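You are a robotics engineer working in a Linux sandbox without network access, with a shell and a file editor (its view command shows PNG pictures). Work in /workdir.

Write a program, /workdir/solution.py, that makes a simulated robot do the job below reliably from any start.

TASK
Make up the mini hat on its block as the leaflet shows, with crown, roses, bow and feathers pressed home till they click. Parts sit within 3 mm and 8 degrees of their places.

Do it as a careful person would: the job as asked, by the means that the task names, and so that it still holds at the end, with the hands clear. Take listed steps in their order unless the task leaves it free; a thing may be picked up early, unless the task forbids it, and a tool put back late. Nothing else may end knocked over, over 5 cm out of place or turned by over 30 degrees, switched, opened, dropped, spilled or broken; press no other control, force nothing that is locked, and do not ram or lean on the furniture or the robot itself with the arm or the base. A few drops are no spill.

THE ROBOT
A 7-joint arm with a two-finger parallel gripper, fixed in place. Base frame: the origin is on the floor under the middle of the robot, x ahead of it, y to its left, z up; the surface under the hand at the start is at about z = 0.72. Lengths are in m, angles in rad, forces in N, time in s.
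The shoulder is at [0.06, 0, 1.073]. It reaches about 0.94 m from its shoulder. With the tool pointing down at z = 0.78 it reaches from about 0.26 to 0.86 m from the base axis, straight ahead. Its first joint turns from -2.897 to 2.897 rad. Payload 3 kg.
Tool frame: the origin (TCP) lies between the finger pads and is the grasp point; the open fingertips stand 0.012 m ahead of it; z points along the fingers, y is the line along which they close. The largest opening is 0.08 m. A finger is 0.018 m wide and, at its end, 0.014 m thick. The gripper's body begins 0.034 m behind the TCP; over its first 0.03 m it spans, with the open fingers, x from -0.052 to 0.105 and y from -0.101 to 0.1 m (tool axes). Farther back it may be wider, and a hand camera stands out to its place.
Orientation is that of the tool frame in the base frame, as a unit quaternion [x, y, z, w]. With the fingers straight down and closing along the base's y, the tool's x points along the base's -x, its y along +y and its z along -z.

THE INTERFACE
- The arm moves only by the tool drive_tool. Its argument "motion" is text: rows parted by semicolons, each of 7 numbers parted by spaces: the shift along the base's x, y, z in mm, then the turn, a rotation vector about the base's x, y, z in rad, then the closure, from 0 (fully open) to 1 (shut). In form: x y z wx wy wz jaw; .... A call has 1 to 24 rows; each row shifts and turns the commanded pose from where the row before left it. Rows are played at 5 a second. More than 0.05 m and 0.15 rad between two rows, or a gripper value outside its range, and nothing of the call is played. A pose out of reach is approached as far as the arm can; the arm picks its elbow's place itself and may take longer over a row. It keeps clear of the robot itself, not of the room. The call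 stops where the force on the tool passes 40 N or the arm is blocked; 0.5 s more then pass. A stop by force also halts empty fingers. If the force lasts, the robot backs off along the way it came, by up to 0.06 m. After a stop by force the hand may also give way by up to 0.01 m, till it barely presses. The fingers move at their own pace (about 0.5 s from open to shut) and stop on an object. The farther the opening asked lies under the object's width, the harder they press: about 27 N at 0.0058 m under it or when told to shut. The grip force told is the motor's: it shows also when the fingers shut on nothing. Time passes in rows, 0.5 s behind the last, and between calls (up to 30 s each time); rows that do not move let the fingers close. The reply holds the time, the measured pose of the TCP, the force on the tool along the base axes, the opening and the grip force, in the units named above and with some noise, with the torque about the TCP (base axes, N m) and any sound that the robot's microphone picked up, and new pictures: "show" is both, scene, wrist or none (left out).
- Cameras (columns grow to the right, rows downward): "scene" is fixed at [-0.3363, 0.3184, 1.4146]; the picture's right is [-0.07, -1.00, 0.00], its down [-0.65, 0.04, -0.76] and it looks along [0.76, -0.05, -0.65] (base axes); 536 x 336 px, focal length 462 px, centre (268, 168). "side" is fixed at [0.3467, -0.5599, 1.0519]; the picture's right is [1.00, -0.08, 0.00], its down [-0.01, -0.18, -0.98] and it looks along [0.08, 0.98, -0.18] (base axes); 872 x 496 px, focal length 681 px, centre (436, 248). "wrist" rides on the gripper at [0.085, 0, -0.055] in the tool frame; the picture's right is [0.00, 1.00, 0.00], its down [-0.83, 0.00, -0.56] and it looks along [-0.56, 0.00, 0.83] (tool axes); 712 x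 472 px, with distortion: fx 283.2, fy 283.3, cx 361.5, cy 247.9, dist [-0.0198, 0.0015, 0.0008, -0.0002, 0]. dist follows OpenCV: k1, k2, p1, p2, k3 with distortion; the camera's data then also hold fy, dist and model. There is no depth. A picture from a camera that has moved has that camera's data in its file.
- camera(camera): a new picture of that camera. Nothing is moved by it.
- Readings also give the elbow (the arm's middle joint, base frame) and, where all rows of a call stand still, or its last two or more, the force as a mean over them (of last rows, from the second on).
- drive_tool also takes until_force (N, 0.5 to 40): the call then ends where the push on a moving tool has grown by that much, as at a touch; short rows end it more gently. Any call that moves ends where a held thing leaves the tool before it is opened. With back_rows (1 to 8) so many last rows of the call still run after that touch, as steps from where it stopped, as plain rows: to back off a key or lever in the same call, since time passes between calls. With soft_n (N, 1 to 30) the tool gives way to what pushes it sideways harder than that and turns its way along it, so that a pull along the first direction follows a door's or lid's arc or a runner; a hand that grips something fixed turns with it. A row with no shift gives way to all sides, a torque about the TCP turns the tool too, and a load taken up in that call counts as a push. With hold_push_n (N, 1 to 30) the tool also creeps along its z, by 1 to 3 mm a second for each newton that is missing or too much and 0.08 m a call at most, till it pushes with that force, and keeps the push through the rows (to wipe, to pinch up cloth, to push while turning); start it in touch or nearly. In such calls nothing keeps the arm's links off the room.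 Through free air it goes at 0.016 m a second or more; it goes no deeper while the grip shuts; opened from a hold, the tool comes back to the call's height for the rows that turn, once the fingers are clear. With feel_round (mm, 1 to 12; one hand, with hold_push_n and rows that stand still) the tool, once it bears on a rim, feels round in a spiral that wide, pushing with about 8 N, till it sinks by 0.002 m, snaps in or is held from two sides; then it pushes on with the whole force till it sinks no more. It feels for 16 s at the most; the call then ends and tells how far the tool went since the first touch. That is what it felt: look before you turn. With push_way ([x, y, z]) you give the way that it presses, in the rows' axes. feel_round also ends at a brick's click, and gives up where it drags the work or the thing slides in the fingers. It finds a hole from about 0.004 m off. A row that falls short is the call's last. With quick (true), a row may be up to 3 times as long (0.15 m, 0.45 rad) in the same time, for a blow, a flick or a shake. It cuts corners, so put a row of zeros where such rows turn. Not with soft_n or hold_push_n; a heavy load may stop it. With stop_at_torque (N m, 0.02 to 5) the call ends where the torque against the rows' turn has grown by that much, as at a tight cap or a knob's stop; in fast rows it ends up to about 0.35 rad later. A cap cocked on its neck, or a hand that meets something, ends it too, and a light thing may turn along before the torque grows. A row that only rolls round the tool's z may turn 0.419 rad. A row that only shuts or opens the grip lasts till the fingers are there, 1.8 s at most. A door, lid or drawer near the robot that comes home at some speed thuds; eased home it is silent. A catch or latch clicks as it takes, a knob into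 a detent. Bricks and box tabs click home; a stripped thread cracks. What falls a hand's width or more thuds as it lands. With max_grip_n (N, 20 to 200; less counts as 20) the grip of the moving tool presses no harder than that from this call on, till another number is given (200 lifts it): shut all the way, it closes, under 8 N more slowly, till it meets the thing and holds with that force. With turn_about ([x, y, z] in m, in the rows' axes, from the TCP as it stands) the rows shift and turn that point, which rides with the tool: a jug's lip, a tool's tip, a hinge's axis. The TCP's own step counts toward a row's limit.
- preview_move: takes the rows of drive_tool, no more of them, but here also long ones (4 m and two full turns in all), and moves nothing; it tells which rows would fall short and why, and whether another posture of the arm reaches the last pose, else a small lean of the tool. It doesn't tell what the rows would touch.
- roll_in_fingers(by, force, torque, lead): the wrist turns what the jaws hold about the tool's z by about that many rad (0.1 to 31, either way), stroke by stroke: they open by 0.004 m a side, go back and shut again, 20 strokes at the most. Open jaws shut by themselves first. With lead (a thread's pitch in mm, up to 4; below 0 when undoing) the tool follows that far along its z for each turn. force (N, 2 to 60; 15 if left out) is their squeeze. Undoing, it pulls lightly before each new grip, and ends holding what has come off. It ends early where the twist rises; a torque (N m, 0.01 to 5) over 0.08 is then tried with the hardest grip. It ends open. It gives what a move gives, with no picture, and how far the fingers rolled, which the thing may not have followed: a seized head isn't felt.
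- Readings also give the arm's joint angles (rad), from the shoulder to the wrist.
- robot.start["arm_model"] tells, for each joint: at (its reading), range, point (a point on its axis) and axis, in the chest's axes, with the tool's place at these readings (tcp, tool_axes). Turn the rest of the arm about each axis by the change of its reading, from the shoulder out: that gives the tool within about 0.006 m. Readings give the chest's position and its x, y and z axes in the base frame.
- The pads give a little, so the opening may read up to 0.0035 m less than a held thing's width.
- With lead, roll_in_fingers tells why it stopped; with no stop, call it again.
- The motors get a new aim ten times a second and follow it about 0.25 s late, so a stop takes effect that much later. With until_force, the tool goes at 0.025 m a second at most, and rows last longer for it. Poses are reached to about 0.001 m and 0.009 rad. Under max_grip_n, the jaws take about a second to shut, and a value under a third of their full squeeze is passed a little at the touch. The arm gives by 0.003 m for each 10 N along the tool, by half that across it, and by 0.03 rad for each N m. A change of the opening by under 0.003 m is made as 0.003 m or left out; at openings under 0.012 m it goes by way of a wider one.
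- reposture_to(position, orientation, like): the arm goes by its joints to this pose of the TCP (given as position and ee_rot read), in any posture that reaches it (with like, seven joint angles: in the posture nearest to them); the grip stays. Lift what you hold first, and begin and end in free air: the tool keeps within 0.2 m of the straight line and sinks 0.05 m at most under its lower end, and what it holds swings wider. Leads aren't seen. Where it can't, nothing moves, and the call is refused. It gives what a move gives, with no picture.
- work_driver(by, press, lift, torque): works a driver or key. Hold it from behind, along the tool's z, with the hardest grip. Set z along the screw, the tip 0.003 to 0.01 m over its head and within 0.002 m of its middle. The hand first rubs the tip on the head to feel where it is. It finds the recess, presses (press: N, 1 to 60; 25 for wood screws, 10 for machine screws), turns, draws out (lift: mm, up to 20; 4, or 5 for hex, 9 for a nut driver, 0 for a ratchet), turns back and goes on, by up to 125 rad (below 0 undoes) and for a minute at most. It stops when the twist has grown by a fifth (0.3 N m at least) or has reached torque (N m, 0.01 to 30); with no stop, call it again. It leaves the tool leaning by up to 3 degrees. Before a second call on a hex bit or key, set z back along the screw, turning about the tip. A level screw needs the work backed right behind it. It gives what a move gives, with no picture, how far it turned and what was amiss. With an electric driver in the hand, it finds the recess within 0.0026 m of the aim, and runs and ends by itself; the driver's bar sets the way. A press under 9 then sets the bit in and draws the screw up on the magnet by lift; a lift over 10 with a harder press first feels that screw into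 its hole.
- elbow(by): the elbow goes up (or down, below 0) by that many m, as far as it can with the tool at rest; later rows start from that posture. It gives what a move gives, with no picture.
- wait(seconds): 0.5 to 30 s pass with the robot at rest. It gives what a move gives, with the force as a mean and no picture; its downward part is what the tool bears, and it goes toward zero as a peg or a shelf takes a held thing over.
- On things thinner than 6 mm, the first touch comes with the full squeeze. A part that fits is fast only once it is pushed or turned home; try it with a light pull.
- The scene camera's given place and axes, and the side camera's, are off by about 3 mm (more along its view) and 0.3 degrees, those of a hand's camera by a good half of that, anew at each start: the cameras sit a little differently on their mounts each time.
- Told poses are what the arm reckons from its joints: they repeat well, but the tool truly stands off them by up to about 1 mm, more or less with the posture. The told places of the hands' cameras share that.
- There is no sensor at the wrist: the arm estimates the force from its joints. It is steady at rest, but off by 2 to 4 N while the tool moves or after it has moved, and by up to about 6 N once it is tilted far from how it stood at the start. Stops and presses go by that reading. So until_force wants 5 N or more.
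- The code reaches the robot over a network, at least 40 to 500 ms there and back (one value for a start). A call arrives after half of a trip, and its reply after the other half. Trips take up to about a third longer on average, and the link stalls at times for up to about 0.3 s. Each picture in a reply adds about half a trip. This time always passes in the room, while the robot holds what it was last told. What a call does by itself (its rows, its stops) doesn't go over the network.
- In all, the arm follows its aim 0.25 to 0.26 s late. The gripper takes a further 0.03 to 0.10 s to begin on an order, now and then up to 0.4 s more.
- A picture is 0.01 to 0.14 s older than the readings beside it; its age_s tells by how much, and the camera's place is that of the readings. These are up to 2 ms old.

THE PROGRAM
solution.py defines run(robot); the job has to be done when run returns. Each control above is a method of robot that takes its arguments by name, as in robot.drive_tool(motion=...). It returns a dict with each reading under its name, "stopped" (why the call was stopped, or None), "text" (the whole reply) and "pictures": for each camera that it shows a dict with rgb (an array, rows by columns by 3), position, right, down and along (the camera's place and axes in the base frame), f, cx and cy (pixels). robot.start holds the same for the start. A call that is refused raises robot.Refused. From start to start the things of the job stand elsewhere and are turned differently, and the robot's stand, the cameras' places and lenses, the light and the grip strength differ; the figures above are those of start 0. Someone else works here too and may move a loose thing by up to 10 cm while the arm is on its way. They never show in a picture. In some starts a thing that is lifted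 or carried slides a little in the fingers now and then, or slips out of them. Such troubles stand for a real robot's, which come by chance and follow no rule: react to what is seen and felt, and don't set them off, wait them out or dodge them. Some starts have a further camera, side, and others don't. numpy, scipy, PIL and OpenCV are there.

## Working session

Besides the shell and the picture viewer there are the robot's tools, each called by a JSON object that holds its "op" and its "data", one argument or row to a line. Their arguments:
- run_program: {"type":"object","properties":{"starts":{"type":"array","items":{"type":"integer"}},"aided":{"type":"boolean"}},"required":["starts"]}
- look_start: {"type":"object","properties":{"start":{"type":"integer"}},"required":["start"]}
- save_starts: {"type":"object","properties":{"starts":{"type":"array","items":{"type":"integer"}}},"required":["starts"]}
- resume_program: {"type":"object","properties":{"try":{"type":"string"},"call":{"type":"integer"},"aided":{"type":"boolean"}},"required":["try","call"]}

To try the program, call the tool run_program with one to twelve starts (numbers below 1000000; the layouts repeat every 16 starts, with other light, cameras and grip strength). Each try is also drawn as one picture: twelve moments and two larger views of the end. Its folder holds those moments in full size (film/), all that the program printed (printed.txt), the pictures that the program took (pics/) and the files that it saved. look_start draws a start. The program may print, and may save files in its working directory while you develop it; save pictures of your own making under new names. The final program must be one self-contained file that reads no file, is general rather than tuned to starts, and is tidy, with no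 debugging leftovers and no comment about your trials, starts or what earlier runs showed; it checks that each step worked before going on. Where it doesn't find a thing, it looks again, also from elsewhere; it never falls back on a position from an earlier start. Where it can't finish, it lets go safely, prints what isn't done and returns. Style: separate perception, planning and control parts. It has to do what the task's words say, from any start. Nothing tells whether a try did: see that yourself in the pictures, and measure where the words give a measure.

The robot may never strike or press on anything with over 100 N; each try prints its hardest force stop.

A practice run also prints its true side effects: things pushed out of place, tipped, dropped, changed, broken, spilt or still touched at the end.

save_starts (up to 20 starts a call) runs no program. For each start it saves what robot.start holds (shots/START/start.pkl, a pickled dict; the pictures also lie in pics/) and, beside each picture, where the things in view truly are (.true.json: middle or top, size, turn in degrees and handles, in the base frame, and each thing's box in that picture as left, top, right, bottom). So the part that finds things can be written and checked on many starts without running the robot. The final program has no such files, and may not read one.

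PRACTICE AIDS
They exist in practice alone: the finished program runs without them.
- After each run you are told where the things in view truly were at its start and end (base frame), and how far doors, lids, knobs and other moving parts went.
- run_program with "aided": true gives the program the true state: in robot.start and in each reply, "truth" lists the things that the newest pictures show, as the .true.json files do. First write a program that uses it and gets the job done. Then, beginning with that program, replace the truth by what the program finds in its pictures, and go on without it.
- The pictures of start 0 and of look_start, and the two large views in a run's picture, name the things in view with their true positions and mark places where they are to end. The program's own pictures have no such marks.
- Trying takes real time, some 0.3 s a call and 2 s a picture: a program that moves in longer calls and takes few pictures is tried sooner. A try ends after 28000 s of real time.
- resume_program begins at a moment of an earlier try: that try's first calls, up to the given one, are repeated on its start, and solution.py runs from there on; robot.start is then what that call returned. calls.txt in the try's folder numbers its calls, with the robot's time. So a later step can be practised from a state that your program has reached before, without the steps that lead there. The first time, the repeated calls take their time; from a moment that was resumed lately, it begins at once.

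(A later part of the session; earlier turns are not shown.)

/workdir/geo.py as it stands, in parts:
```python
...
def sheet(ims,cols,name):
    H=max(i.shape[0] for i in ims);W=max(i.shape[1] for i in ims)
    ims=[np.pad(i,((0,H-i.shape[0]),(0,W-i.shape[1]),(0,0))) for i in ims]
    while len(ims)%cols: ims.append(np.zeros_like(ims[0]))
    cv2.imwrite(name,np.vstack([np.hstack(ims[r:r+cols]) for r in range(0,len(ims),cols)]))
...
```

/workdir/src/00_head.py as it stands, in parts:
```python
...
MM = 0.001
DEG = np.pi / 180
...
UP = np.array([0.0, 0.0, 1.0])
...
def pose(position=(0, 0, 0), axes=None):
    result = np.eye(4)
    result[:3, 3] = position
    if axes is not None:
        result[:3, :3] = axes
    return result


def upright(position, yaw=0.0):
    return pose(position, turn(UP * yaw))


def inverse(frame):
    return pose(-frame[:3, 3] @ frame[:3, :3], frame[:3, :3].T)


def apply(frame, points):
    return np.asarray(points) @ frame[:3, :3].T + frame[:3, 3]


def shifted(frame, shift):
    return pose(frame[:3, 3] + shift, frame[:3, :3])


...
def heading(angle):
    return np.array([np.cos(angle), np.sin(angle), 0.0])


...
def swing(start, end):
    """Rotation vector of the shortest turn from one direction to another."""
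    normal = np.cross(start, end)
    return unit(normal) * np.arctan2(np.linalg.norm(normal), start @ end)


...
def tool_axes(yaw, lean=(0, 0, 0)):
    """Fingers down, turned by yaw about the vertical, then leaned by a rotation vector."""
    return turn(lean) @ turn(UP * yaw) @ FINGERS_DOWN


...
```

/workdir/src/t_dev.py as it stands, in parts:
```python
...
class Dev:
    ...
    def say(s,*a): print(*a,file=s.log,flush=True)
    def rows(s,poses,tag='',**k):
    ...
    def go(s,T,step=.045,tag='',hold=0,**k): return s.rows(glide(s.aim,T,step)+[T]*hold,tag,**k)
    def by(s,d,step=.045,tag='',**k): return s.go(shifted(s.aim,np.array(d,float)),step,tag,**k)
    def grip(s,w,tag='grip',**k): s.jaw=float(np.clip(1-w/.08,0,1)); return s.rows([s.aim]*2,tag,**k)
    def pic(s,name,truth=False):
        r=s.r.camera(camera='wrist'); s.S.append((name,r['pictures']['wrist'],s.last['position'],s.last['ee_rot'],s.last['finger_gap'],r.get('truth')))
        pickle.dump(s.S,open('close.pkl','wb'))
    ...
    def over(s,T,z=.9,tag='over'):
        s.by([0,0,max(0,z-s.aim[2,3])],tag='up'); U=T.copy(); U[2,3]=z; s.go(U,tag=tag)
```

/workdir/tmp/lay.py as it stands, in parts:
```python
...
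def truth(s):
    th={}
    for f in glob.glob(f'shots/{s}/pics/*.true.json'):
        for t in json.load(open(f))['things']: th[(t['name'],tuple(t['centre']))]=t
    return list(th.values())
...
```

View /workdir/runs/010_start6/film.png

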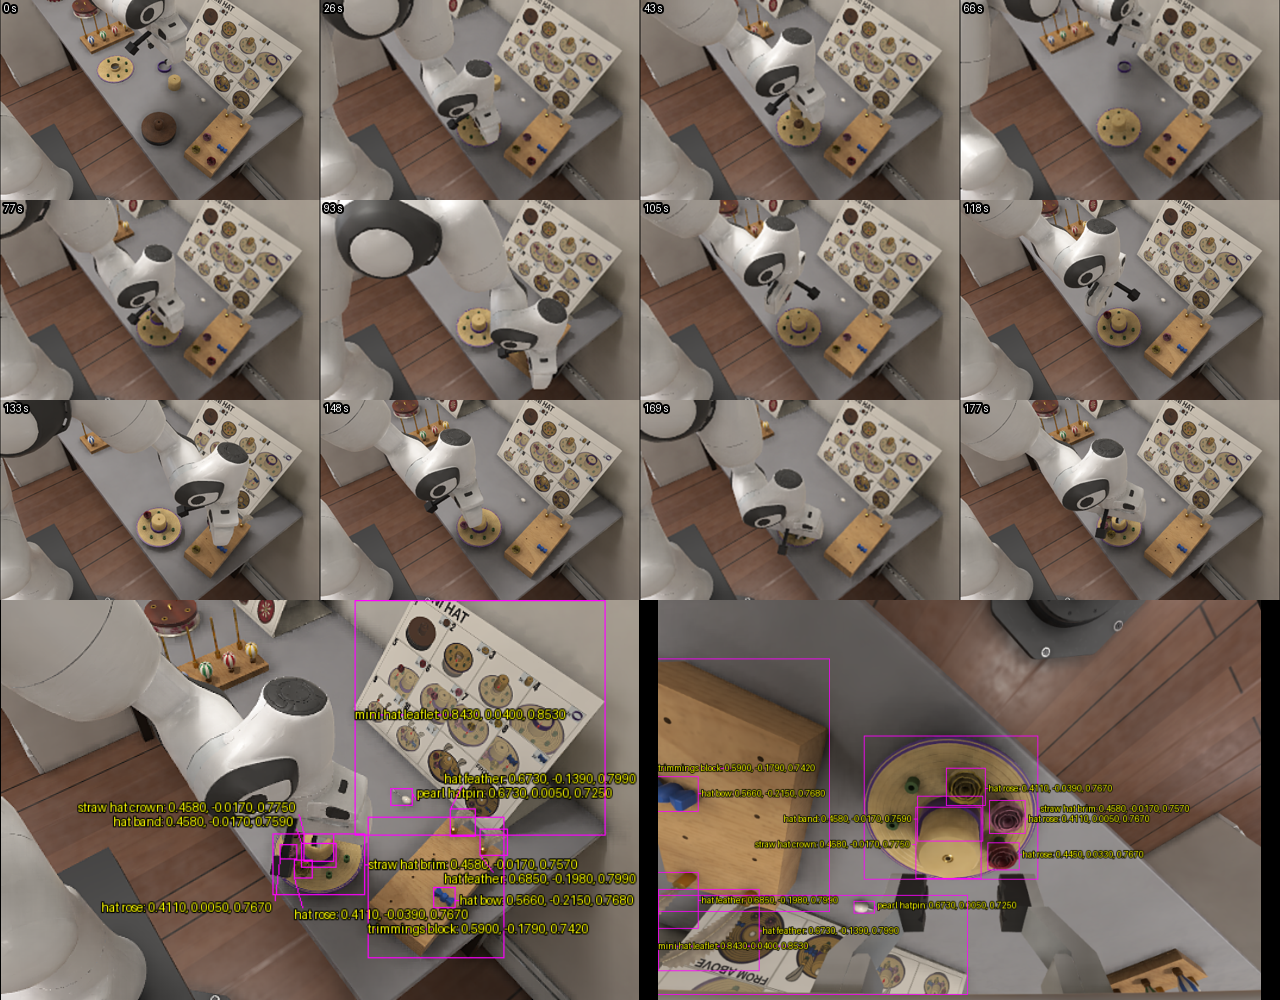

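```bash
cd /workdir && cat > tmp/a.py <<'EOF'
import sys; sys.path.insert(0,'.'); sys.path.insert(0,'tmp')
from geo import *
from lay import truth
for s in range(16):
    T=truth(s); print(s,{t['name'].split()[-1] if 'trimm' not in t['name'] else 'trim':t['yaw'] for t in T if t['name'] in('hat block','mini hat leaflet','trimmings block','hat rose','hat bow','hat feather')})
S=pickle.load(open('runs/010_start6/close.pkl','rb')); print([s[0] for s in S])
ims=[]
for s in S:
    if s[0] in('red_hover','pink_hover','yellow_hover','yellow_done'):
        ims.append(cv2.resize((255*(s[1]['rgb'][150:420,220:510,::-1]/255)**.6).astype(np.uint8),None,fx=2.5,fy=2.5,interpolation=cv2.INTER_CUBIC))
sheet(ims,2,'tmp/a.png')
EOF
python3 tmp/a.py
```

```text
0 {'block': -43.0, 'feather': -43.0, 'rose': -43.0, 'bow': -43.0, 'trim': -43.0}
1 {'block': -3.0, 'feather': -46.0, 'rose': -46.0, 'bow': -46.0, 'trim': -46.0, 'leaflet': -46.0}
2 {'block': -165.0, 'feather': -50.0, 'rose': -50.0, 'bow': -50.0, 'trim': -50.0}
3 {'block': 160.0, 'feather': -42.0, 'rose': -42.0, 'bow': -42.0, 'trim': -42.0, 'leaflet': -45.0}
4 {'block': 82.0, 'feather': -41.0, 'rose': -41.0, 'bow': -41.0}
5 {'block': 126.0, 'feather': 22.0, 'rose': 22.0, 'bow': 22.0}
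6 {'block': 89.0, 'feather': -78.0, 'rose': -78.0, 'bow': -78.0, 'leaflet': -91.0, 'trim': -78.0}
7 {'block': 132.0, 'feather': -24.0, 'rose': -24.0, 'bow': -24.0}
8 {'block': -166.0, 'feather': -53.0, 'rose': -53.0, 'bow': -53.0, 'trim': -53.0}
9 {'block': -180.0, 'feather': 13.0, 'rose': 13.0, 'bow': 13.0}
10 {'block': 42.0, 'feather': -46.0, 'rose': -46.0, 'bow': -46.0, 'trim': -46.0}
11 {'block': -75.0, 'feather': -36.0, 'rose': -36.0, 'bow': -36.0}
12 {'block': -92.0, 'feather': -108.0, 'rose': -108.0, 'bow': -108.0, 'trim': -108.0, 'leaflet': -92.0}
13 {'block': 113.0, 'feather': -39.0, 'rose': -39.0, 'bow': -39.0}
14 {'block': -116.0, 'feather': -48.0, 'rose': -48.0, 'bow': -48.0}
15 {'block': 140.0, 'feather': -59.0, 'rose': -59.0, 'bow': -59.0, 'trim': -59.0}
['band_held', 'band_hover', 'band_down', 'band_done', 'red_held', 'red_hover', 'red_down', 'red_down', 'red_done', 'pink_held', 'pink_hover', 'pink_down', 'pink_down', 'pink_feel', 'pink_done', 'yellow_held', 'yellow_hover', 'yellow_down', 'yellow_down', 'yellow_done']
```

View /workdir/tmp/a.png

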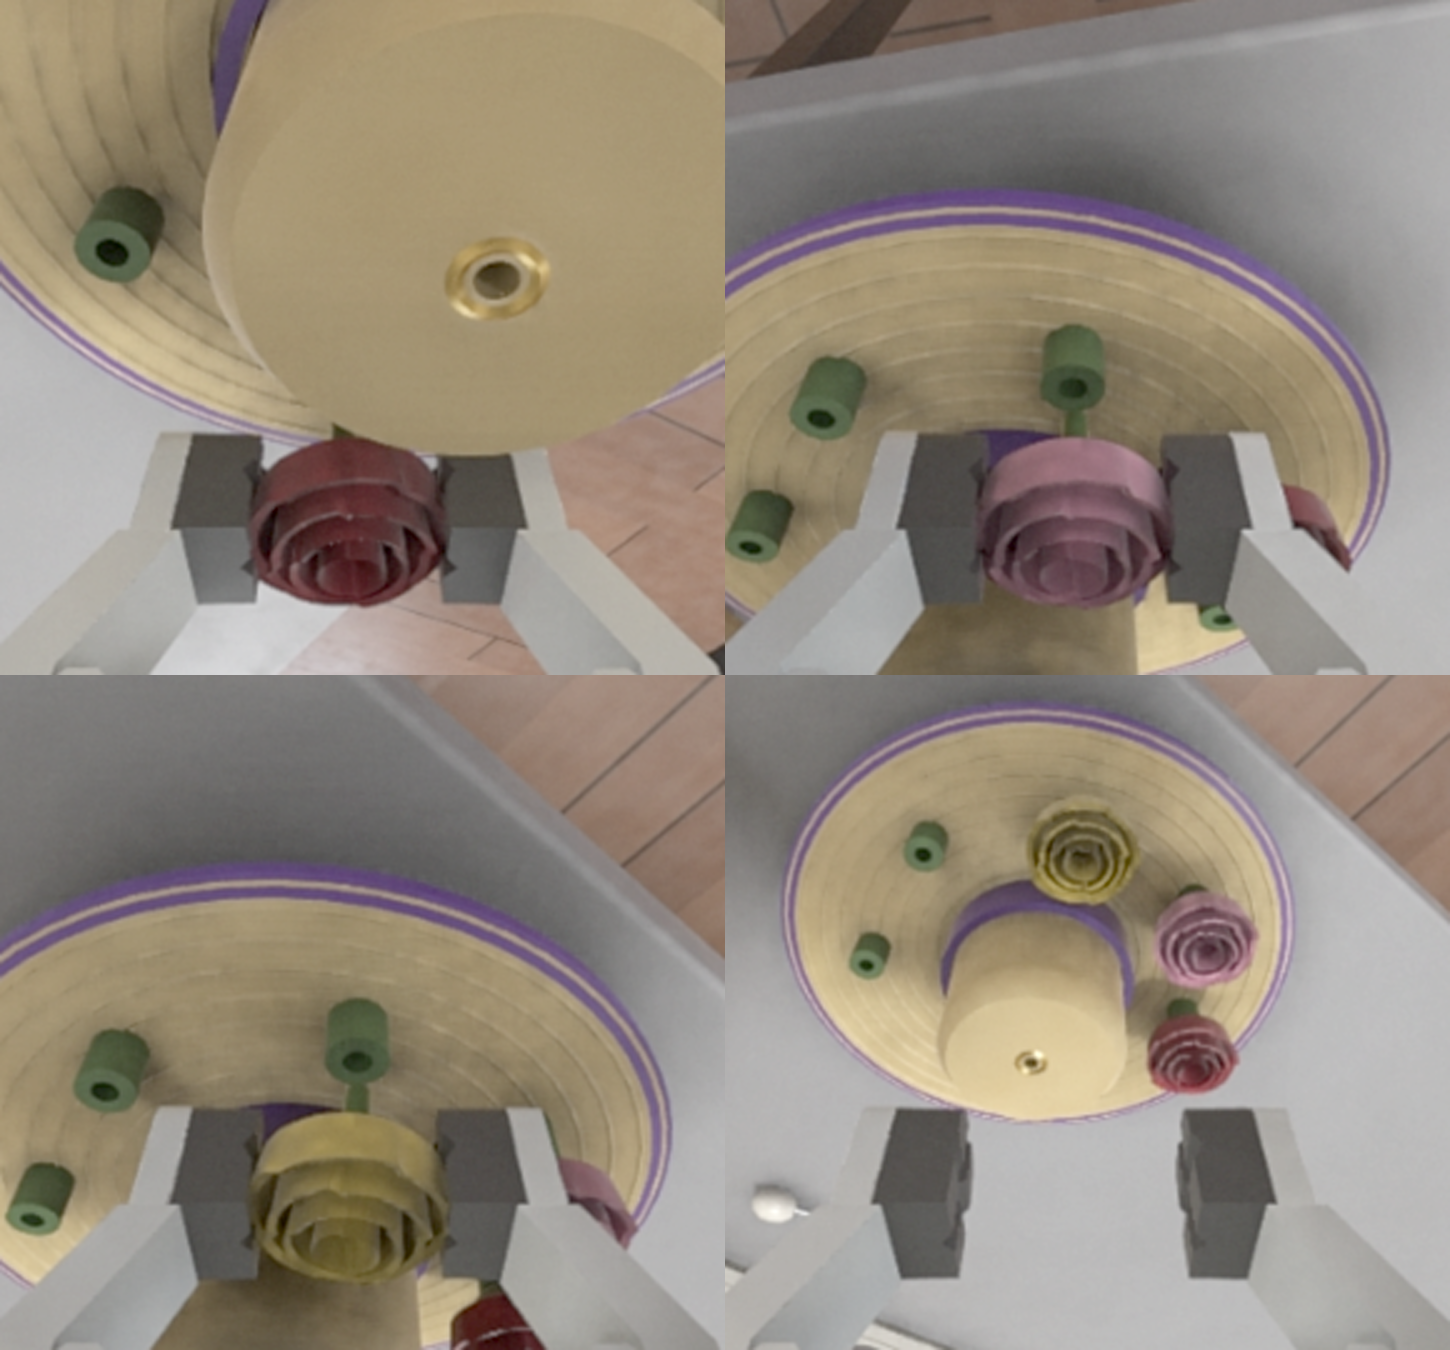

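View /workdir/tmp/leaf2.png

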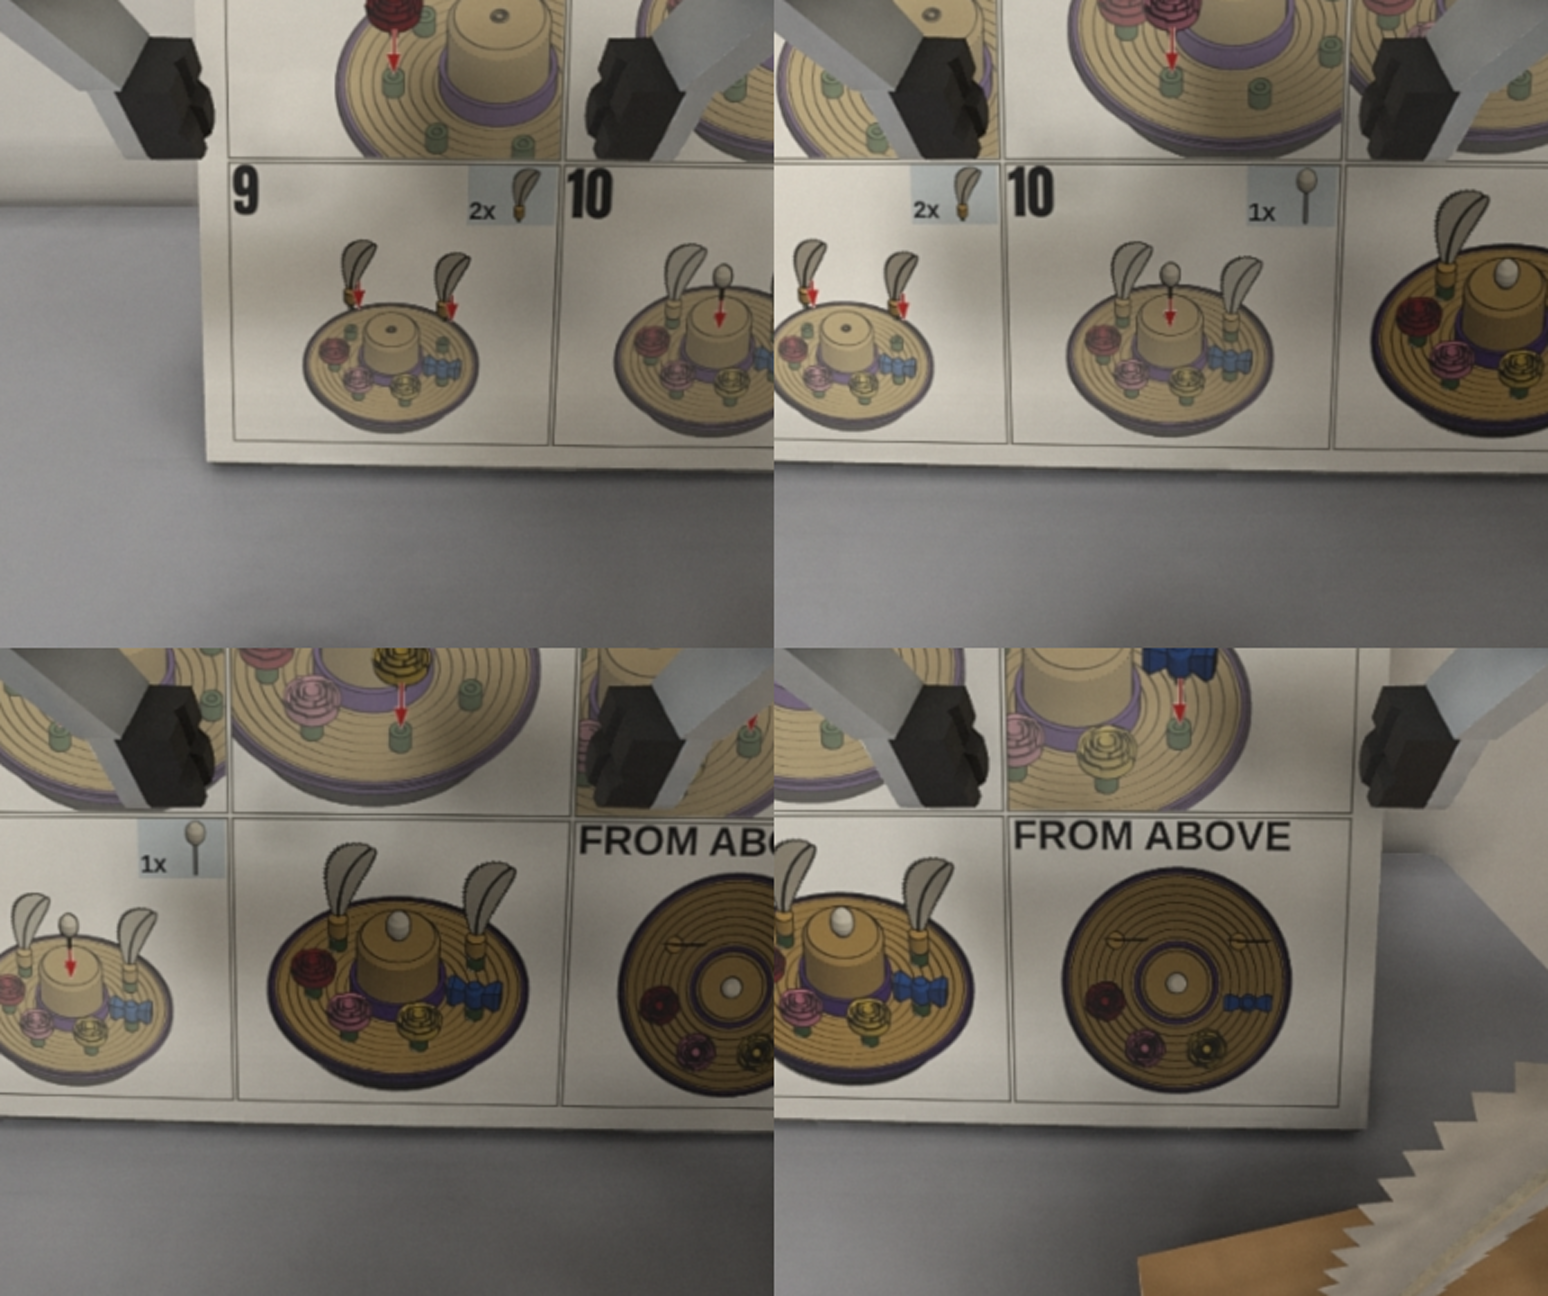

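```bash
cd /workdir && tail -2 runs/010_start6/calls.txt | cut -c1-200; cat > src/t_phys3.py <<'EOF'
def run(robot):
    d=Dev(robot)
    B=np.array([.4578,-.0172,.72])
    TB=upright([.5897,-.1795,.764],-78*DEG)
    for name,loc,ang,yaw,h,dx in (('bow',(30,-30),255,180,.015,0),('feather',(-30,90),55,0,.052,.003),('feather',(30,90),-55,180,.052,.003)):
        d.grip(.022)
        p=apply(TB,[loc[0]*MM+dx,loc[1]*MM,h]); T=pose(p,tool_axes((-78+yaw)*DEG)); d.over(T,.92); d.go(shifted(T,UP*.03),.02,hold=1); d.pic(name+'_pre'); d.go(T,.005,'at',hold=1); d.grip(0); d.by([0,0,.015],.003); d.by([0,0,.08],.03); d.pic(name+'_held'); d.truth(name)
        p=B+heading(ang*DEG)*.052+heading(-90*DEG)*dx; p[2]=.7623+h+.009+.003
        T=pose(p,tool_axes((-90+yaw)*DEG)); d.over(T,.92); d.go(shifted(T,UP*.02),.02,'pre',hold=1); d.pic(name+'_above'); d.go(T,.005,'hover',hold=1); d.pic(name+'_hover')
        r=d.by([0,0,-.016],.002,'down',until_force=6); d.pic(name+'_down')
        d.truth(name,'brim')
        if 'heard' not in r:
            r=d.rows([d.aim]*3,'feel',hold_push_n=10,feel_round=3); d.pic(name+'_feel');d.truth(name,'brim')
        r=d.by([0,0,.002],.001,'pull'); d.truth(name,'brim'); r=d.by([0,0,-.002],.001,'back')
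        d.grip(.018); d.by([0,0,.06],.02); d.pic(name+'_done'); d.truth(name,'brim')
    d.grip(.024)
    T=pose([.6745,-.0124,.7345],tool_axes(65*DEG)); d.over(T,.9); d.go(shifted(T,UP*.03),.02,hold=1); d.pic('pin_pre'); d.go(T,.005,'at',hold=1); d.grip(0); d.by([0,0,.1],.02); d.pic('pin_held'); d.truth('pin')
    T=pose([.58,.2,.735],tool_axes(0*DEG)); d.over(T,.92); d.go(shifted(T,UP*.02),.02,hold=1); d.go(T,.004,'lay',hold=1,until_force=6); d.grip(.024); d.by([0,0,.05],.02); d.pic('pin_laid'); d.truth('pin'); d.by([0,0,.1],.02); d.truth('pin')
EOF
cat src/00_head.py src/t_dev.py src/t_phys3.py > solution.py
```

```text
170 177.0 s camera
171 177.3 s camera
```

{"op": "resume_program", "data": {
  "try": "runs/010_start6",
  "call": 171,
  "aided": true
}}

```text
start 6: the program ran to its end; ended at 306 s after 118 calls; force stops 2, the hardest at 40 N; side effects: none; picture: runs/011_start6/film.png
truly, at the start (base frame, m): hat block middle [0.457, -0.017, 0.749], turned 89.0 degrees; straw hat brim middle [0.483, 0.339, 0.729], turned 60.0 degrees; hat band middle [0.658, 0.221, 0.726], turned -73.0 degrees; pearl hatpin middle [0.673, 0.005, 0.725], turned 5.0 degrees; straw hat crown middle [0.629, 0.115, 0.743], turned -92.0 degrees; hat feather middle [0.672, -0.139, 0.799], turned -78.0 degrees; hat rose middle [0.507, -0.228, 0.769], turned -78.0 degrees; hat rose middle [0.554, -0.157, 0.769], turned -78.0 degrees; hat rose middle [0.495, -0.169, 0.769], turned -78.0 degrees; hat bow middle [0.566, -0.215, 0.768], turned -78.0 degrees; hat feather middle [0.685, -0.198, 0.799], turned -78.0 degrees; mini hat leaflet middle [0.843, 0.04, 0.853], turned -91.0 degrees; trimmings block middle [0.589, -0.18, 0.742], turned -78.0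 degrees
truly, at the end (base frame, m): hat block middle [0.457, -0.017, 0.749], turned 89.0 degrees; straw hat brim middle [0.457, -0.018, 0.757], turned -90.0 degrees; hat band middle [0.457, -0.018, 0.759], turned -96.0 degrees; pearl hatpin middle [0.595, 0.209, 0.725], turned -61.0 degrees; straw hat crown middle [0.457, -0.018, 0.775], turned -93.0 degrees; hat feather middle [0.487, 0.017, 0.798], turned -90.0 degrees; hat rose middle [0.444, 0.032, 0.767], turned 75.0 degrees; hat rose middle [0.41, 0.004, 0.767], turned -55.0 degrees; hat rose middle [0.41, -0.04, 0.767], turned -4.0 degrees; hat bow middle [0.443, -0.068, 0.766], turned -90.0 degrees; hat feather middle [0.487, -0.068, 0.798], turned -90.0 degrees; mini hat leaflet middle [0.843, 0.04, 0.853], turned -91.0 degrees; little balloon middle [0.585, 0.51, 0.763], turned -90.0 degrees; little balloon middle [0.525, 0.51, 0.763], turned -90.0 degrees; little balloon middle [0.645, 0.51, 0.763], turned -90.0 degrees; little balloon middle [0.465, 0.51, 0.763], turned -90.0 degrees
```

```bash
cd /workdir && cat runs/011_start6/log.txt | grep -v '^up\|^over' | sed "s/, 'stops so far.*//; s/{'stops so far.*//" | cut -c1-260;  tail -1 runs/011_start6/calls.txt
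```

```text
grip t 178.6 p [0.4128, -0.0396, 0.8733] F [-1.5, 1.8, -2.7] T [-0.21, 0.01, 0.07] gap 0.0216 0.1  
 t 184.4 p [0.5671, -0.2144, 0.8091] F [-0.1, -0.3, 0.9] T [-0.12, 0.05, 0.21] gap 0.0216 0.2  
at t 186.9 p [0.5668, -0.2146, 0.7794] F [-0.8, 2.4, 0.1] T [-0.33, 0.05, 0.18] gap 0.0216 0.1  
grip t 188.2 p [0.5667, -0.2145, 0.7795] F [-1.4, 2.4, 0.3] T [-0.32, 0.05, 0.18] gap 0.0115 29.0  
 t 190.1 p [0.5669, -0.214, 0.794] F [-0.3, 1.1, -3.2] T [-0.14, 0.1, -0.04] gap 0.0115 29.0  
 t 191.3 p [0.5664, -0.2146, 0.8742] F [-1.1, -1.4, -2.0] T [0.07, -0.09, 0.01] gap 0.0115 29.5  
   truth hat bow [0.567, -0.215, 0.863] -78.0 3
pre t 196.9 p [0.4447, -0.0672, 0.81] F [-0.6, 1.2, 0.6] T [-0.18, -0.1, 0.16] gap 0.0115 28.6  
hover t 199.1 p [0.4442, -0.0671, 0.79] F [-2.3, 1.5, 0.7] T [-0.34, -0.15, 0.24] gap 0.0115 28.8  
down t 201.9 p [0.4449, -0.0673, 0.7772] F [-1.7, 1.6, -0.1] T [-0.24, -0.16, 0.24] gap 0.0113 29.0 stopped in row 9: UF {'heard': 'snap'
   truth straw hat brim [0.458, -0.017, 0.757] -90.0 0
   truth hat bow [0.445, -0.067, 0.766] -90.0 2
pull t 203.9 p [0.4449, -0.0672, 0.7789] F [-1.6, 0.5, -1.1] T [-0.2, -0.11, 0.05] gap 0.0113 29.3  
   truth straw hat brim [0.458, -0.017, 0.759] -90.0 1
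   truth hat bow [0.445, -0.067, 0.768] -90.0 1
back t 205.7 p [0.4448, -0.0674, 0.7779] F [-2.9, 0.5, 0.9] T [-0.15, -0.22, 0.1] gap 0.0113 28.9  
grip t 206.7 p [0.4447, -0.0673, 0.777] F [-2.0, 1.0, 0.1] T [-0.21, -0.11, 0.09] gap 0.0184 0.1  
 t 208.0 p [0.4441, -0.0673, 0.8368] F [0.9, 0.9, -3.4] T [-0.18, 0.18, -0.13] gap 0.0184 0.1  
   truth straw hat brim [0.458, -0.017, 0.757] -90.0 0
   truth hat bow [0.445, -0.067, 0.766] -90.0 0
grip t 209.8 p [0.4441, -0.0674, 0.8368] F [0.8, 1.1, -3.7] T [-0.2, 0.18, -0.13] gap 0.0223 0.0  
 t 219.0 p [0.6722, -0.1345, 0.8461] F [-2.3, -1.9, 0.5] T [0.1, -0.02, 0.25] gap 0.0223 0.2  
at t 221.5 p [0.6721, -0.1346, 0.8159] F [-0.9, 0.9, -0.2] T [-0.22, -0.1, 0.17] gap 0.0223 0.2  
grip t 222.8 p [0.6722, -0.1346, 0.816] F [-0.2, 0.9, -0.2] T [-0.19, -0.11, 0.19] gap 0.0028 28.9  
 t 224.7 p [0.6718, -0.1351, 0.831] F [-0.2, 1.5, -2.9] T [-0.28, 0.02, -0.07] gap 0.0028 29.1  
 t 225.9 p [0.6716, -0.1348, 0.9103] F [-3.2, 1.2, -2.3] T [-0.28, -0.29, 0.07] gap 0.0028 29.3  
   truth hat feather [0.673, -0.139, 0.894] -78.0 0
   truth hat feather [0.685, -0.198, 0.799] -78.0 0
pre t 231.3 p [0.4875, 0.0215, 0.8458] F [-0.6, 0.9, -0.5] T [-0.21, 0.0, 0.19] gap 0.0028 28.9  
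hover t 233.4 p [0.4878, 0.0215, 0.8262] F [-0.5, 0.9, -0.3] T [-0.17, -0.07, 0.25] gap 0.0028 29.2  
down t 236.2 p [0.4882, 0.0223, 0.8141] F [-1.0, 2.3, 0.7] T [-0.35, -0.08, 0.14] gap 0.0028 29.1 stopped in row 9: UF {'heard': 'snap'
   truth straw hat brim [0.458, -0.017, 0.757] -90.0 0
   truth hat feather [0.488, 0.018, 0.798] -90.0 0
   truth hat feather [0.685, -0.198, 0.799] -78.0 0
pull t 238.2 p [0.4873, 0.0217, 0.8159] F [-1.9, 2.5, -1.9] T [-0.29, -0.1, 0.04] gap 0.0028 29.2  
   truth straw hat brim [0.457, -0.018, 0.759] -90.0 0
   truth hat feather [0.487, 0.017, 0.799] -90.0 0
   truth hat feather [0.685, -0.198, 0.799] -78.0 0
back t 240.1 p [0.4879, 0.0221, 0.8142] F [-1.0, 2.1, -1.7] T [-0.26, -0.06, 0.12] gap 0.0028 28.9  
grip t 241.3 p [0.4879, 0.022, 0.8142] F [-1.4, 2.0, -1.5] T [-0.26, -0.06, 0.13] gap 0.0177 0.2  
 t 242.9 p [0.4876, 0.0218, 0.8739] F [-0.3, -0.1, -3.2] T [-0.13, 0.06, -0.1] gap 0.0177 0.0  
   truth straw hat brim [0.457, -0.018, 0.757] -90.0 0
   truth hat feather [0.487, 0.018, 0.798] -90.0 0
   truth hat feather [0.685, -0.198, 0.799] -78.0 0
grip t 245.0 p [0.4877, 0.022, 0.8738] F [-0.5, 0.0, -3.0] T [-0.14, 0.04, -0.1] gap 0.0216 0.0  
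 t 254.8 p [0.6834, -0.1934, 0.8457] F [-1.6, 0.3, 0.1] T [-0.16, -0.1, 0.0] gap 0.0216 0.0  
at t 257.4 p [0.6842, -0.1938, 0.8159] F [-1.4, 1.9, 1.2] T [-0.3, -0.09, 0.04] gap 0.0216 0.1  
grip t 258.7 p [0.6845, -0.1937, 0.816] F [-0.6, 1.8, 1.1] T [-0.28, -0.1, 0.06] gap 0.0028 28.8  
 t 260.6 p [0.6837, -0.1935, 0.8305] F [-1.6, 0.2, -1.7] T [-0.12, -0.1, -0.02] gap 0.0028 29.1  
 t 261.8 p [0.6833, -0.1931, 0.9104] F [-2.3, 1.1, -1.8] T [-0.2, -0.19, -0.03] gap 0.0028 29.1  
   truth hat feather [0.487, 0.018, 0.798] -90.0 0
   truth hat feather [0.684, -0.197, 0.894] -78.0 0
pre t 267.1 p [0.4864, -0.0638, 0.8464] F [-1.3, 1.0, -0.4] T [-0.24, -0.05, 0.11] gap 0.0028 29.5  
hover t 269.3 p [0.487, -0.0642, 0.8265] F [-1.3, 0.6, -1.3] T [-0.08, 0.03, 0.08] gap 0.0028 29.1  
down t 272.0 p [0.4875, -0.0637, 0.8146] F [-0.6, 1.4, -0.7] T [-0.2, -0.03, 0.16] gap 0.0028 29.1 stopped in row 9: UF {'heard': 'snap'
   truth straw hat brim [0.457, -0.018, 0.757] -90.0 0
   truth hat feather [0.487, 0.017, 0.798] -90.0 0
   truth hat feather [0.487, -0.068, 0.798] -90.0 0
pull t 274.0 p [0.4867, -0.0633, 0.8164] F [-0.1, 2.2, -1.9] T [-0.43, 0.03, 0.03] gap 0.0028 29.1  
   truth straw hat brim [0.457, -0.018, 0.759] -90.0 0
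   truth hat feather [0.487, 0.018, 0.8] -90.0 0
   truth hat feather [0.487, -0.068, 0.8] -90.0 0
back t 275.8 p [0.4869, -0.0631, 0.8148] F [-0.3, 1.2, -1.3] T [-0.34, 0.01, 0.06] gap 0.0028 29.3  
grip t 277.1 p [0.4869, -0.063, 0.8148] F [-0.3, 1.4, -0.4] T [-0.33, 0.03, 0.04] gap 0.0177 0.0  
 t 278.5 p [0.4861, -0.0634, 0.8741] F [-1.4, 0.1, -1.4] T [-0.19, -0.09, 0.01] gap 0.0177 0.1  
   truth straw hat brim [0.457, -0.018, 0.757] -90.0 0
   truth hat feather [0.487, 0.017, 0.798] -90.0 0
   truth hat feather [0.487, -0.068, 0.798] -90.0 0
grip t 280.5 p [0.4862, -0.0635, 0.8752] F [-1.7, 0.4, -2.2] T [-0.23, -0.14, 0.0] gap 0.0237 0.1  
 t 285.3 p [0.6733, -0.0123, 0.7644] F [-2.1, 0.1, 0.0] T [-0.06, -0.09, 0.11] gap 0.0237 0.0  
at t 287.9 p [0.6738, -0.0122, 0.7341] F [-1.0, 1.6, 0.0] T [-0.21, -0.02, 0.28] gap 0.0237 0.1  
grip t 289.2 p [0.6738, -0.0122, 0.7341] F [-1.1, 1.7, 0.0] T [-0.23, -0.04, 0.28] gap 0.015 29.3  
 t 290.9 p [0.6736, -0.0119, 0.8339] F [-0.9, 0.8, -0.9] T [-0.13, -0.12, -0.04] gap 0.015 29.2  
   truth pearl hatpin [0.673, 0.006, 0.826] 4.0 84
 t 298.1 p [0.5799, 0.2, 0.7548] F [-0.4, 2.7, -0.5] T [-0.42, 0.07, 0.21] gap 0.015 29.7  
lay t 300.1 p [0.5798, 0.2003, 0.7353] F [-1.9, 0.7, -0.9] T [-0.19, -0.17, 0.17] gap 0.015 29.6  
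grip t 301.4 p [0.5799, 0.2, 0.7353] F [-1.2, 0.0, -2.3] T [-0.16, -0.19, 0.22] gap 0.0239 0.0  
 t 302.6 p [0.5797, 0.2006, 0.7854] F [-2.5, 1.2, -2.1] T [-0.18, -0.11, 0.0] gap 0.0239 0.0  
   truth pearl hatpin [0.595, 0.209, 0.725] -61.0 82
 t 305.2 p [0.5795, 0.2004, 0.8853] F [-0.3, 1.4, -2.2] T [-0.21, 0.02, -0.07] gap 0.0239 0.0  
   truth pearl hatpin [0.595, 0.209, 0.725] -61.0 82
289 305.6 s camera
```

```bash
cd /workdir && cat > src/t_phys4.py <<'EOF'
def run(robot):
    d=Dev(robot)
    B=np.array([.4573,-.0178,.72])
    head=np.array([.5797,.2005,.7275]); a=heading(29*DEG); th=45*DEG
    z=-UP*np.cos(th)+a*np.sin(th); R=tool_axes(209*DEG,swing(-UP,z))
    hp=np.array([-.004,0,.007])
    T=pose(head-R@hp,R); d.over(T,.9); d.go(shifted(T,UP*.04),.02,hold=1); d.pic('pin_pre'); d.go(shifted(T,UP*.008),.01,hold=1); d.say('target',T[:3,3])
    d.go(shifted(T,-UP*.004),.001,'touch',until_force=6); d.by([0,0,.0012],tag='back',hold=1); d.pic('pin_at'); d.grip(0); d.pic('pin_shut'); d.by([0,0,.06],.01); d.pic('pin_held'); d.truth('pin')
    hp=apply(inverse(T),head)
    out=heading(-5*DEG); ti=82*DEG-th
    z=-UP*np.cos(ti)+out*np.sin(ti); R=tool_axes(-5*DEG,swing(-UP,z))
    h=B+UP*(.078+.045+.012)
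    T=pose(h-R@hp,R); d.over(T,.95); d.pic('pin_high'); d.go(T,.02,'hover',hold=1); d.pic('pin_hover'); d.truth('pin','crown')
EOF
cat src/00_head.py src/t_dev.py src/t_phys4.py > solution.py
```

```text
(no output)
```

{"op": "resume_program", "data": {
  "try": "runs/011_start6",
  "call": 289,
  "aided": true
}}

```text
start 6: the program ran to its end; ended at 340 s after 23 calls; force stops 0; side effects: none; picture: runs/012_start6/film.png
truly, at the start (base frame, m): hat block middle [0.457, -0.017, 0.749], turned 89.0 degrees; straw hat brim middle [0.483, 0.339, 0.729], turned 60.0 degrees; hat band middle [0.658, 0.221, 0.726], turned -73.0 degrees; pearl hatpin middle [0.673, 0.005, 0.725], turned 5.0 degrees; straw hat crown middle [0.629, 0.115, 0.743], turned -92.0 degrees; hat feather middle [0.672, -0.139, 0.799], turned -78.0 degrees; hat rose middle [0.507, -0.228, 0.769], turned -78.0 degrees; hat rose middle [0.554, -0.157, 0.769], turned -78.0 degrees; hat rose middle [0.495, -0.169, 0.769], turned -78.0 degrees; hat bow middle [0.566, -0.215, 0.768], turned -78.0 degrees; hat feather middle [0.685, -0.198, 0.799], turned -78.0 degrees; mini hat leaflet middle [0.843, 0.04, 0.853], turned -91.0 degrees; trimmings block middle [0.589, -0.18, 0.742], turned -78.0 degrees
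truly, at the end (base frame, m): hat block middle [0.457, -0.017, 0.749], turned 89.0 degrees; straw hat brim middle [0.457, -0.018, 0.757], turned -90.0 degrees; hat band middle [0.457, -0.018, 0.759], turned -96.0 degrees; pearl hatpin middle [0.595, 0.209, 0.725], turned -61.0 degrees; straw hat crown middle [0.457, -0.018, 0.775], turned -93.0 degrees; hat feather middle [0.487, 0.017, 0.798], turned -90.0 degrees; hat rose middle [0.444, 0.032, 0.767], turned 75.0 degrees; hat rose middle [0.41, 0.004, 0.767], turned -55.0 degrees; hat rose middle [0.41, -0.04, 0.767], turned -4.0 degrees; hat bow middle [0.443, -0.068, 0.766], turned -90.0 degrees; hat feather middle [0.487, -0.068, 0.798], turned -90.0 degrees; trimmings block middle [0.589, -0.179, 0.742], turned -78.0 degrees; mini hat leaflet middle [0.843, 0.04, 0.853], turned -91.0 degrees
```

```bash
cd /workdir && cat runs/012_start6/log.txt | grep -v '^up' | sed "s/, 'stops so far.*//; s/{'stops so far.*//" | cut -c1-260;  tail -1 runs/012_start6/calls.txt; cat > tmp/show.py <<'EOF'
import sys; sys.path.insert(0,'.')
from geo import *
S=pickle.load(open(sys.argv[1],'rb')); names=sys.argv[2].split(',')
x0,y0,x1,y1=map(int,sys.argv[3].split(',')) if len(sys.argv)>3 else (220,150,510,420); k=float(sys.argv[4]) if len(sys.argv)>4 else 1.7
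ims=[]
for s in S:
    if s[0] in names:
        im=cv2.resize((255*(s[1]['rgb'][y0:y1,x0:x1,::-1]/255)**.6).astype(np.uint8),None,fx=k,fy=k,interpolation=cv2.INTER_CUBIC); cv2.putText(im,s[0],(3,15),0,.5,(0,0,255),1); ims.append(im)
sheet(ims,3,'tmp/a.png')
EOF
python3 tmp/show.py runs/012_start6/close.pkl pin_pre,pin_at,pin_shut,pin_held,pin_high,pin_hover 220,90,510,420
```

```text
over t 314.3 p [0.5762, 0.2002, 0.8997] F [0.2, 1.8, -1.4] T [-0.31, 0.0, 0.14] gap 0.0239 0.0  
 t 315.3 p [0.5767, 0.2, 0.8859] F [-1.3, 0.4, -0.1] T [-0.13, 0.04, 0.28] gap 0.0239 0.1  {'out of reach, approached as far as the arm can': 'row 1 (row 1: joint 6 at its end (1 is at the shoulder); short by 0.004 m and 0.0 rad)'
 t 316.4 p [0.5776, 0.1999, 0.883] F [-1.5, 1.6, 1.2] T [-0.27, 0.03, 0.17] gap 0.0239 0.1  {'out of reach, approached as far as the arm can': 'row 1 (row 1: joint 6 at its end (1 is at the shoulder); short by 0.005 m and 0.0 rad)'
target [0.57784465 0.19947156 0.73527817]
touch t 319.7 p [0.5786, 0.2005, 0.8757] F [0.3, 1.6, 0.2] T [-0.25, -0.06, 0.28] gap 0.0239 0.1  
back t 320.8 p [0.5785, 0.2001, 0.8768] F [-1.1, 1.7, 0.3] T [-0.17, -0.11, 0.12] gap 0.0239 0.2  
grip t 322.3 p [0.5786, 0.2, 0.8768] F [-1.3, 1.0, -0.3] T [-0.16, -0.07, 0.11] gap 0.0 22.9  
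 t 324.6 p [0.5781, 0.1997, 0.9365] F [-0.5, 0.4, -1.2] T [-0.06, -0.07, 0.11] gap 0.0 22.8  
   truth pearl hatpin [0.595, 0.209, 0.725] -61.0 82
over t 336.2 p [0.4507, -0.0175, 1.0933] F [0.8, 2.6, 0.9] T [-0.25, 0.39, 0.16] gap 0.0 22.9  
hover t 339.4 p [0.4509, -0.018, 1.0025] F [-0.6, 1.0, 0.2] T [-0.13, 0.15, 0.3] gap 0.0 22.8  
   truth pearl hatpin [0.595, 0.209, 0.725] -61.0 82
   truth straw hat crown [0.457, -0.018, 0.775] -93.0 0
312 340.1 s camera
```

View /workdir/tmp/a.png

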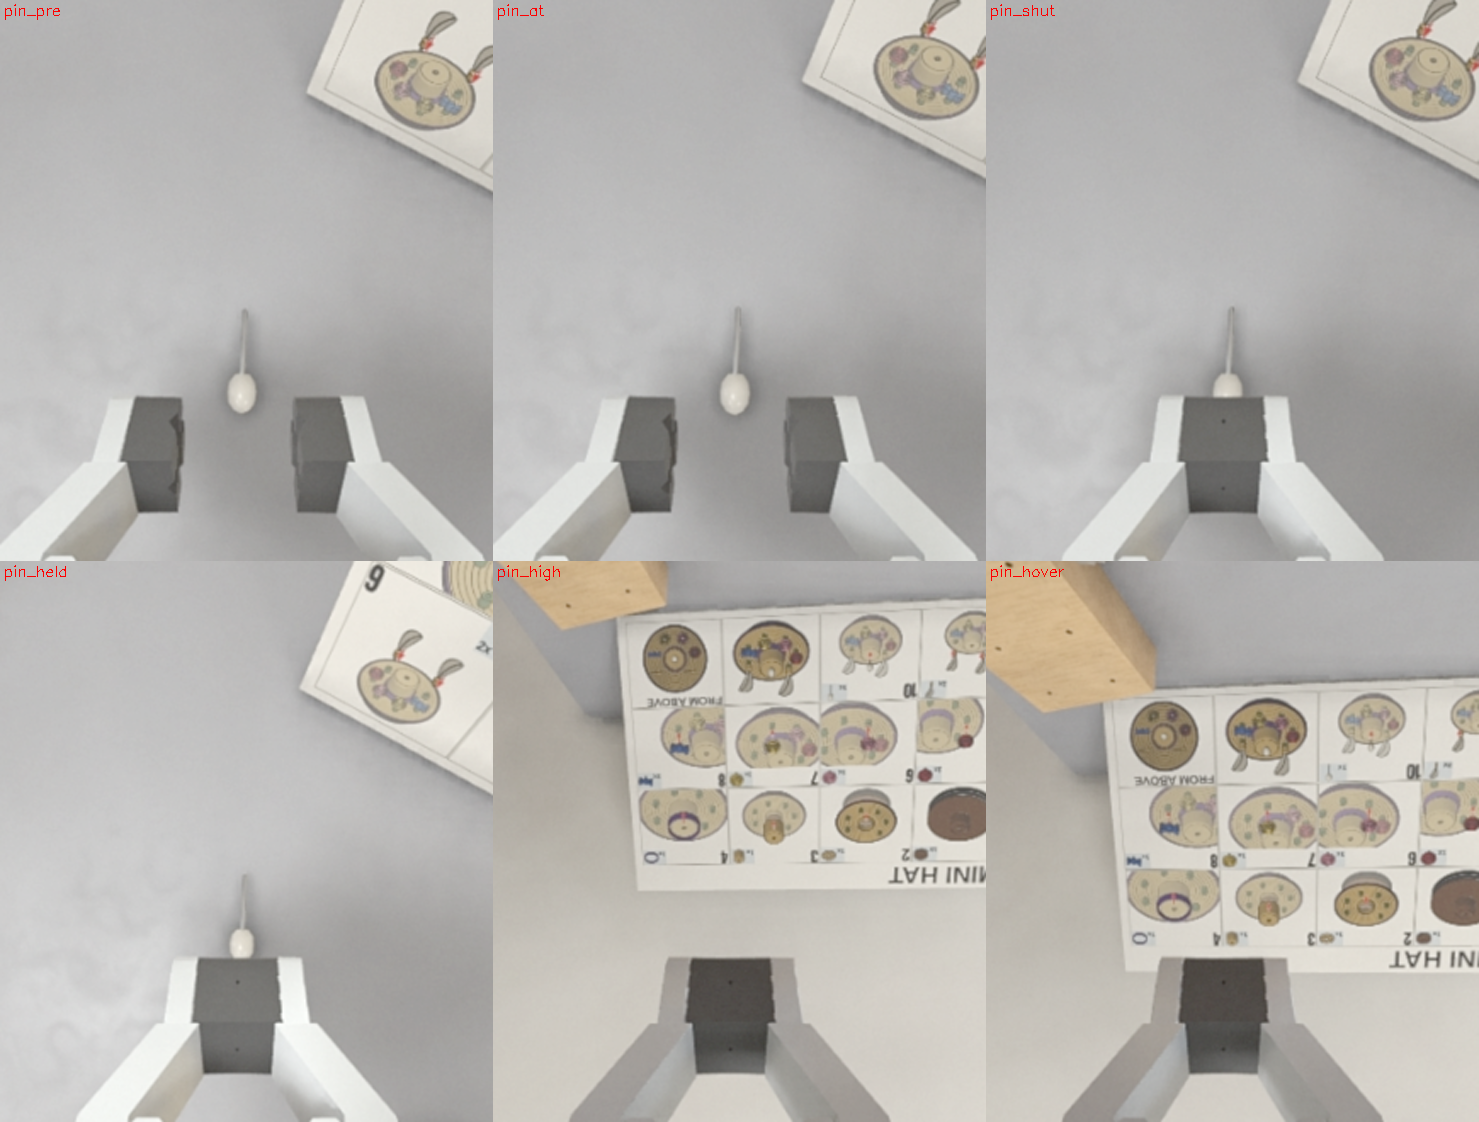

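```bash
cd /workdir && python3 -c "
import pickle,numpy as np
np.set_printoptions(precision=4,suppress=True,linewidth=160)
for s in (0,6):
    st=pickle.load(open(f'shots/{s}/start.pkl','rb')); m=st['arm_model']
    for k,v in m.items(): print(k); print(np.array(v))
    print(st['chest position'],st['chest axes'],st['position'])
"; grep -c . runs/012_start6/calls.txt
```

```text
at
[ 0.221  -0.3164  0.0162  2.518   0.0059  0.94    0.2326]
range
[[-2.8623  2.8623]
 [-1.7279  1.7279]
 [-2.8623  2.8623]
 [ 0.1047  3.0369]
 [-2.8623  2.8623]
 [-0.576   3.1241]
 [-3.6477  2.0769]]
point
[[ 0.06    0.      0.    ]
 [ 0.06    0.      0.    ]
 [-0.0359 -0.0215  0.3003]
 [ 0.0403 -0.0031  0.326 ]
 [ 0.3892  0.0802  0.1661]
 [ 0.3892  0.0802  0.1661]
 [ 0.4748  0.1004  0.0591]]
axis
[[ 0.      0.      1.    ]
 [-0.2191  0.9757  0.    ]
 [-0.3036 -0.0682  0.9504]
 [-0.2341  0.9722 -0.0051]
 [ 0.7858  0.1862 -0.5899]
 [-0.2307  0.973  -0.0002]
 [-0.0001 -0.0002 -1.    ]]
slides
[False False False False False False False]
tcp
[ 0.4748  0.1004 -0.0409]
tool_axes
[[-1.     -0.0002  0.0001]
 [-0.0002  1.     -0.0002]
 [-0.0001 -0.0002 -1.    ]]
[-0.0, -0.0, 1.073] [[1.0, 0.0002, 0.0], [-0.0002, 1.0, 0.0], [0.0, 0.0, 1.0]] [0.4748, 0.1004, 1.0321]
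at
[ 0.1709 -0.0675  0.0103  2.4105  0.0012  0.7983  0.1806]
range
[[-2.8623  2.8623]
 [-1.7279  1.7279]
 [-2.8623  2.8623]
 [ 0.1047  3.0369]
 [-2.8623  2.8623]
 [-0.576   3.1241]
 [-3.6477  2.0769]]
point
[[ 0.06    0.      0.    ]
 [ 0.06    0.      0.    ]
 [ 0.039  -0.0036  0.3153]
 [ 0.12    0.0112  0.3208]
 [ 0.4472  0.071   0.112 ]
 [ 0.4472  0.071   0.112 ]
 [ 0.5338  0.0869  0.0051]]
axis
[[ 0.      0.      1.    ]
 [-0.1701  0.9854  0.    ]
 [-0.0664 -0.0115  0.9977]
 [-0.1803  0.9836 -0.0007]
 [ 0.7048  0.1287 -0.6977]
 [-0.1795  0.9838  0.0001]
 [ 0.0003  0.0002 -1.    ]]
slides
[False False False False False False False]
tcp
[ 0.5338  0.0869 -0.0949]
tool_axes
[[-1.      0.0002 -0.0003]
 [ 0.0002  1.      0.0002]
 [ 0.0003  0.0002 -1.    ]]
[-0.0001, 0.0, 1.073] [[1.0, -0.0004, 0.0], [0.0004, 1.0, 0.0], [0.0, 0.0, 1.0]] [0.5338, 0.0868, 0.9781]
312
```

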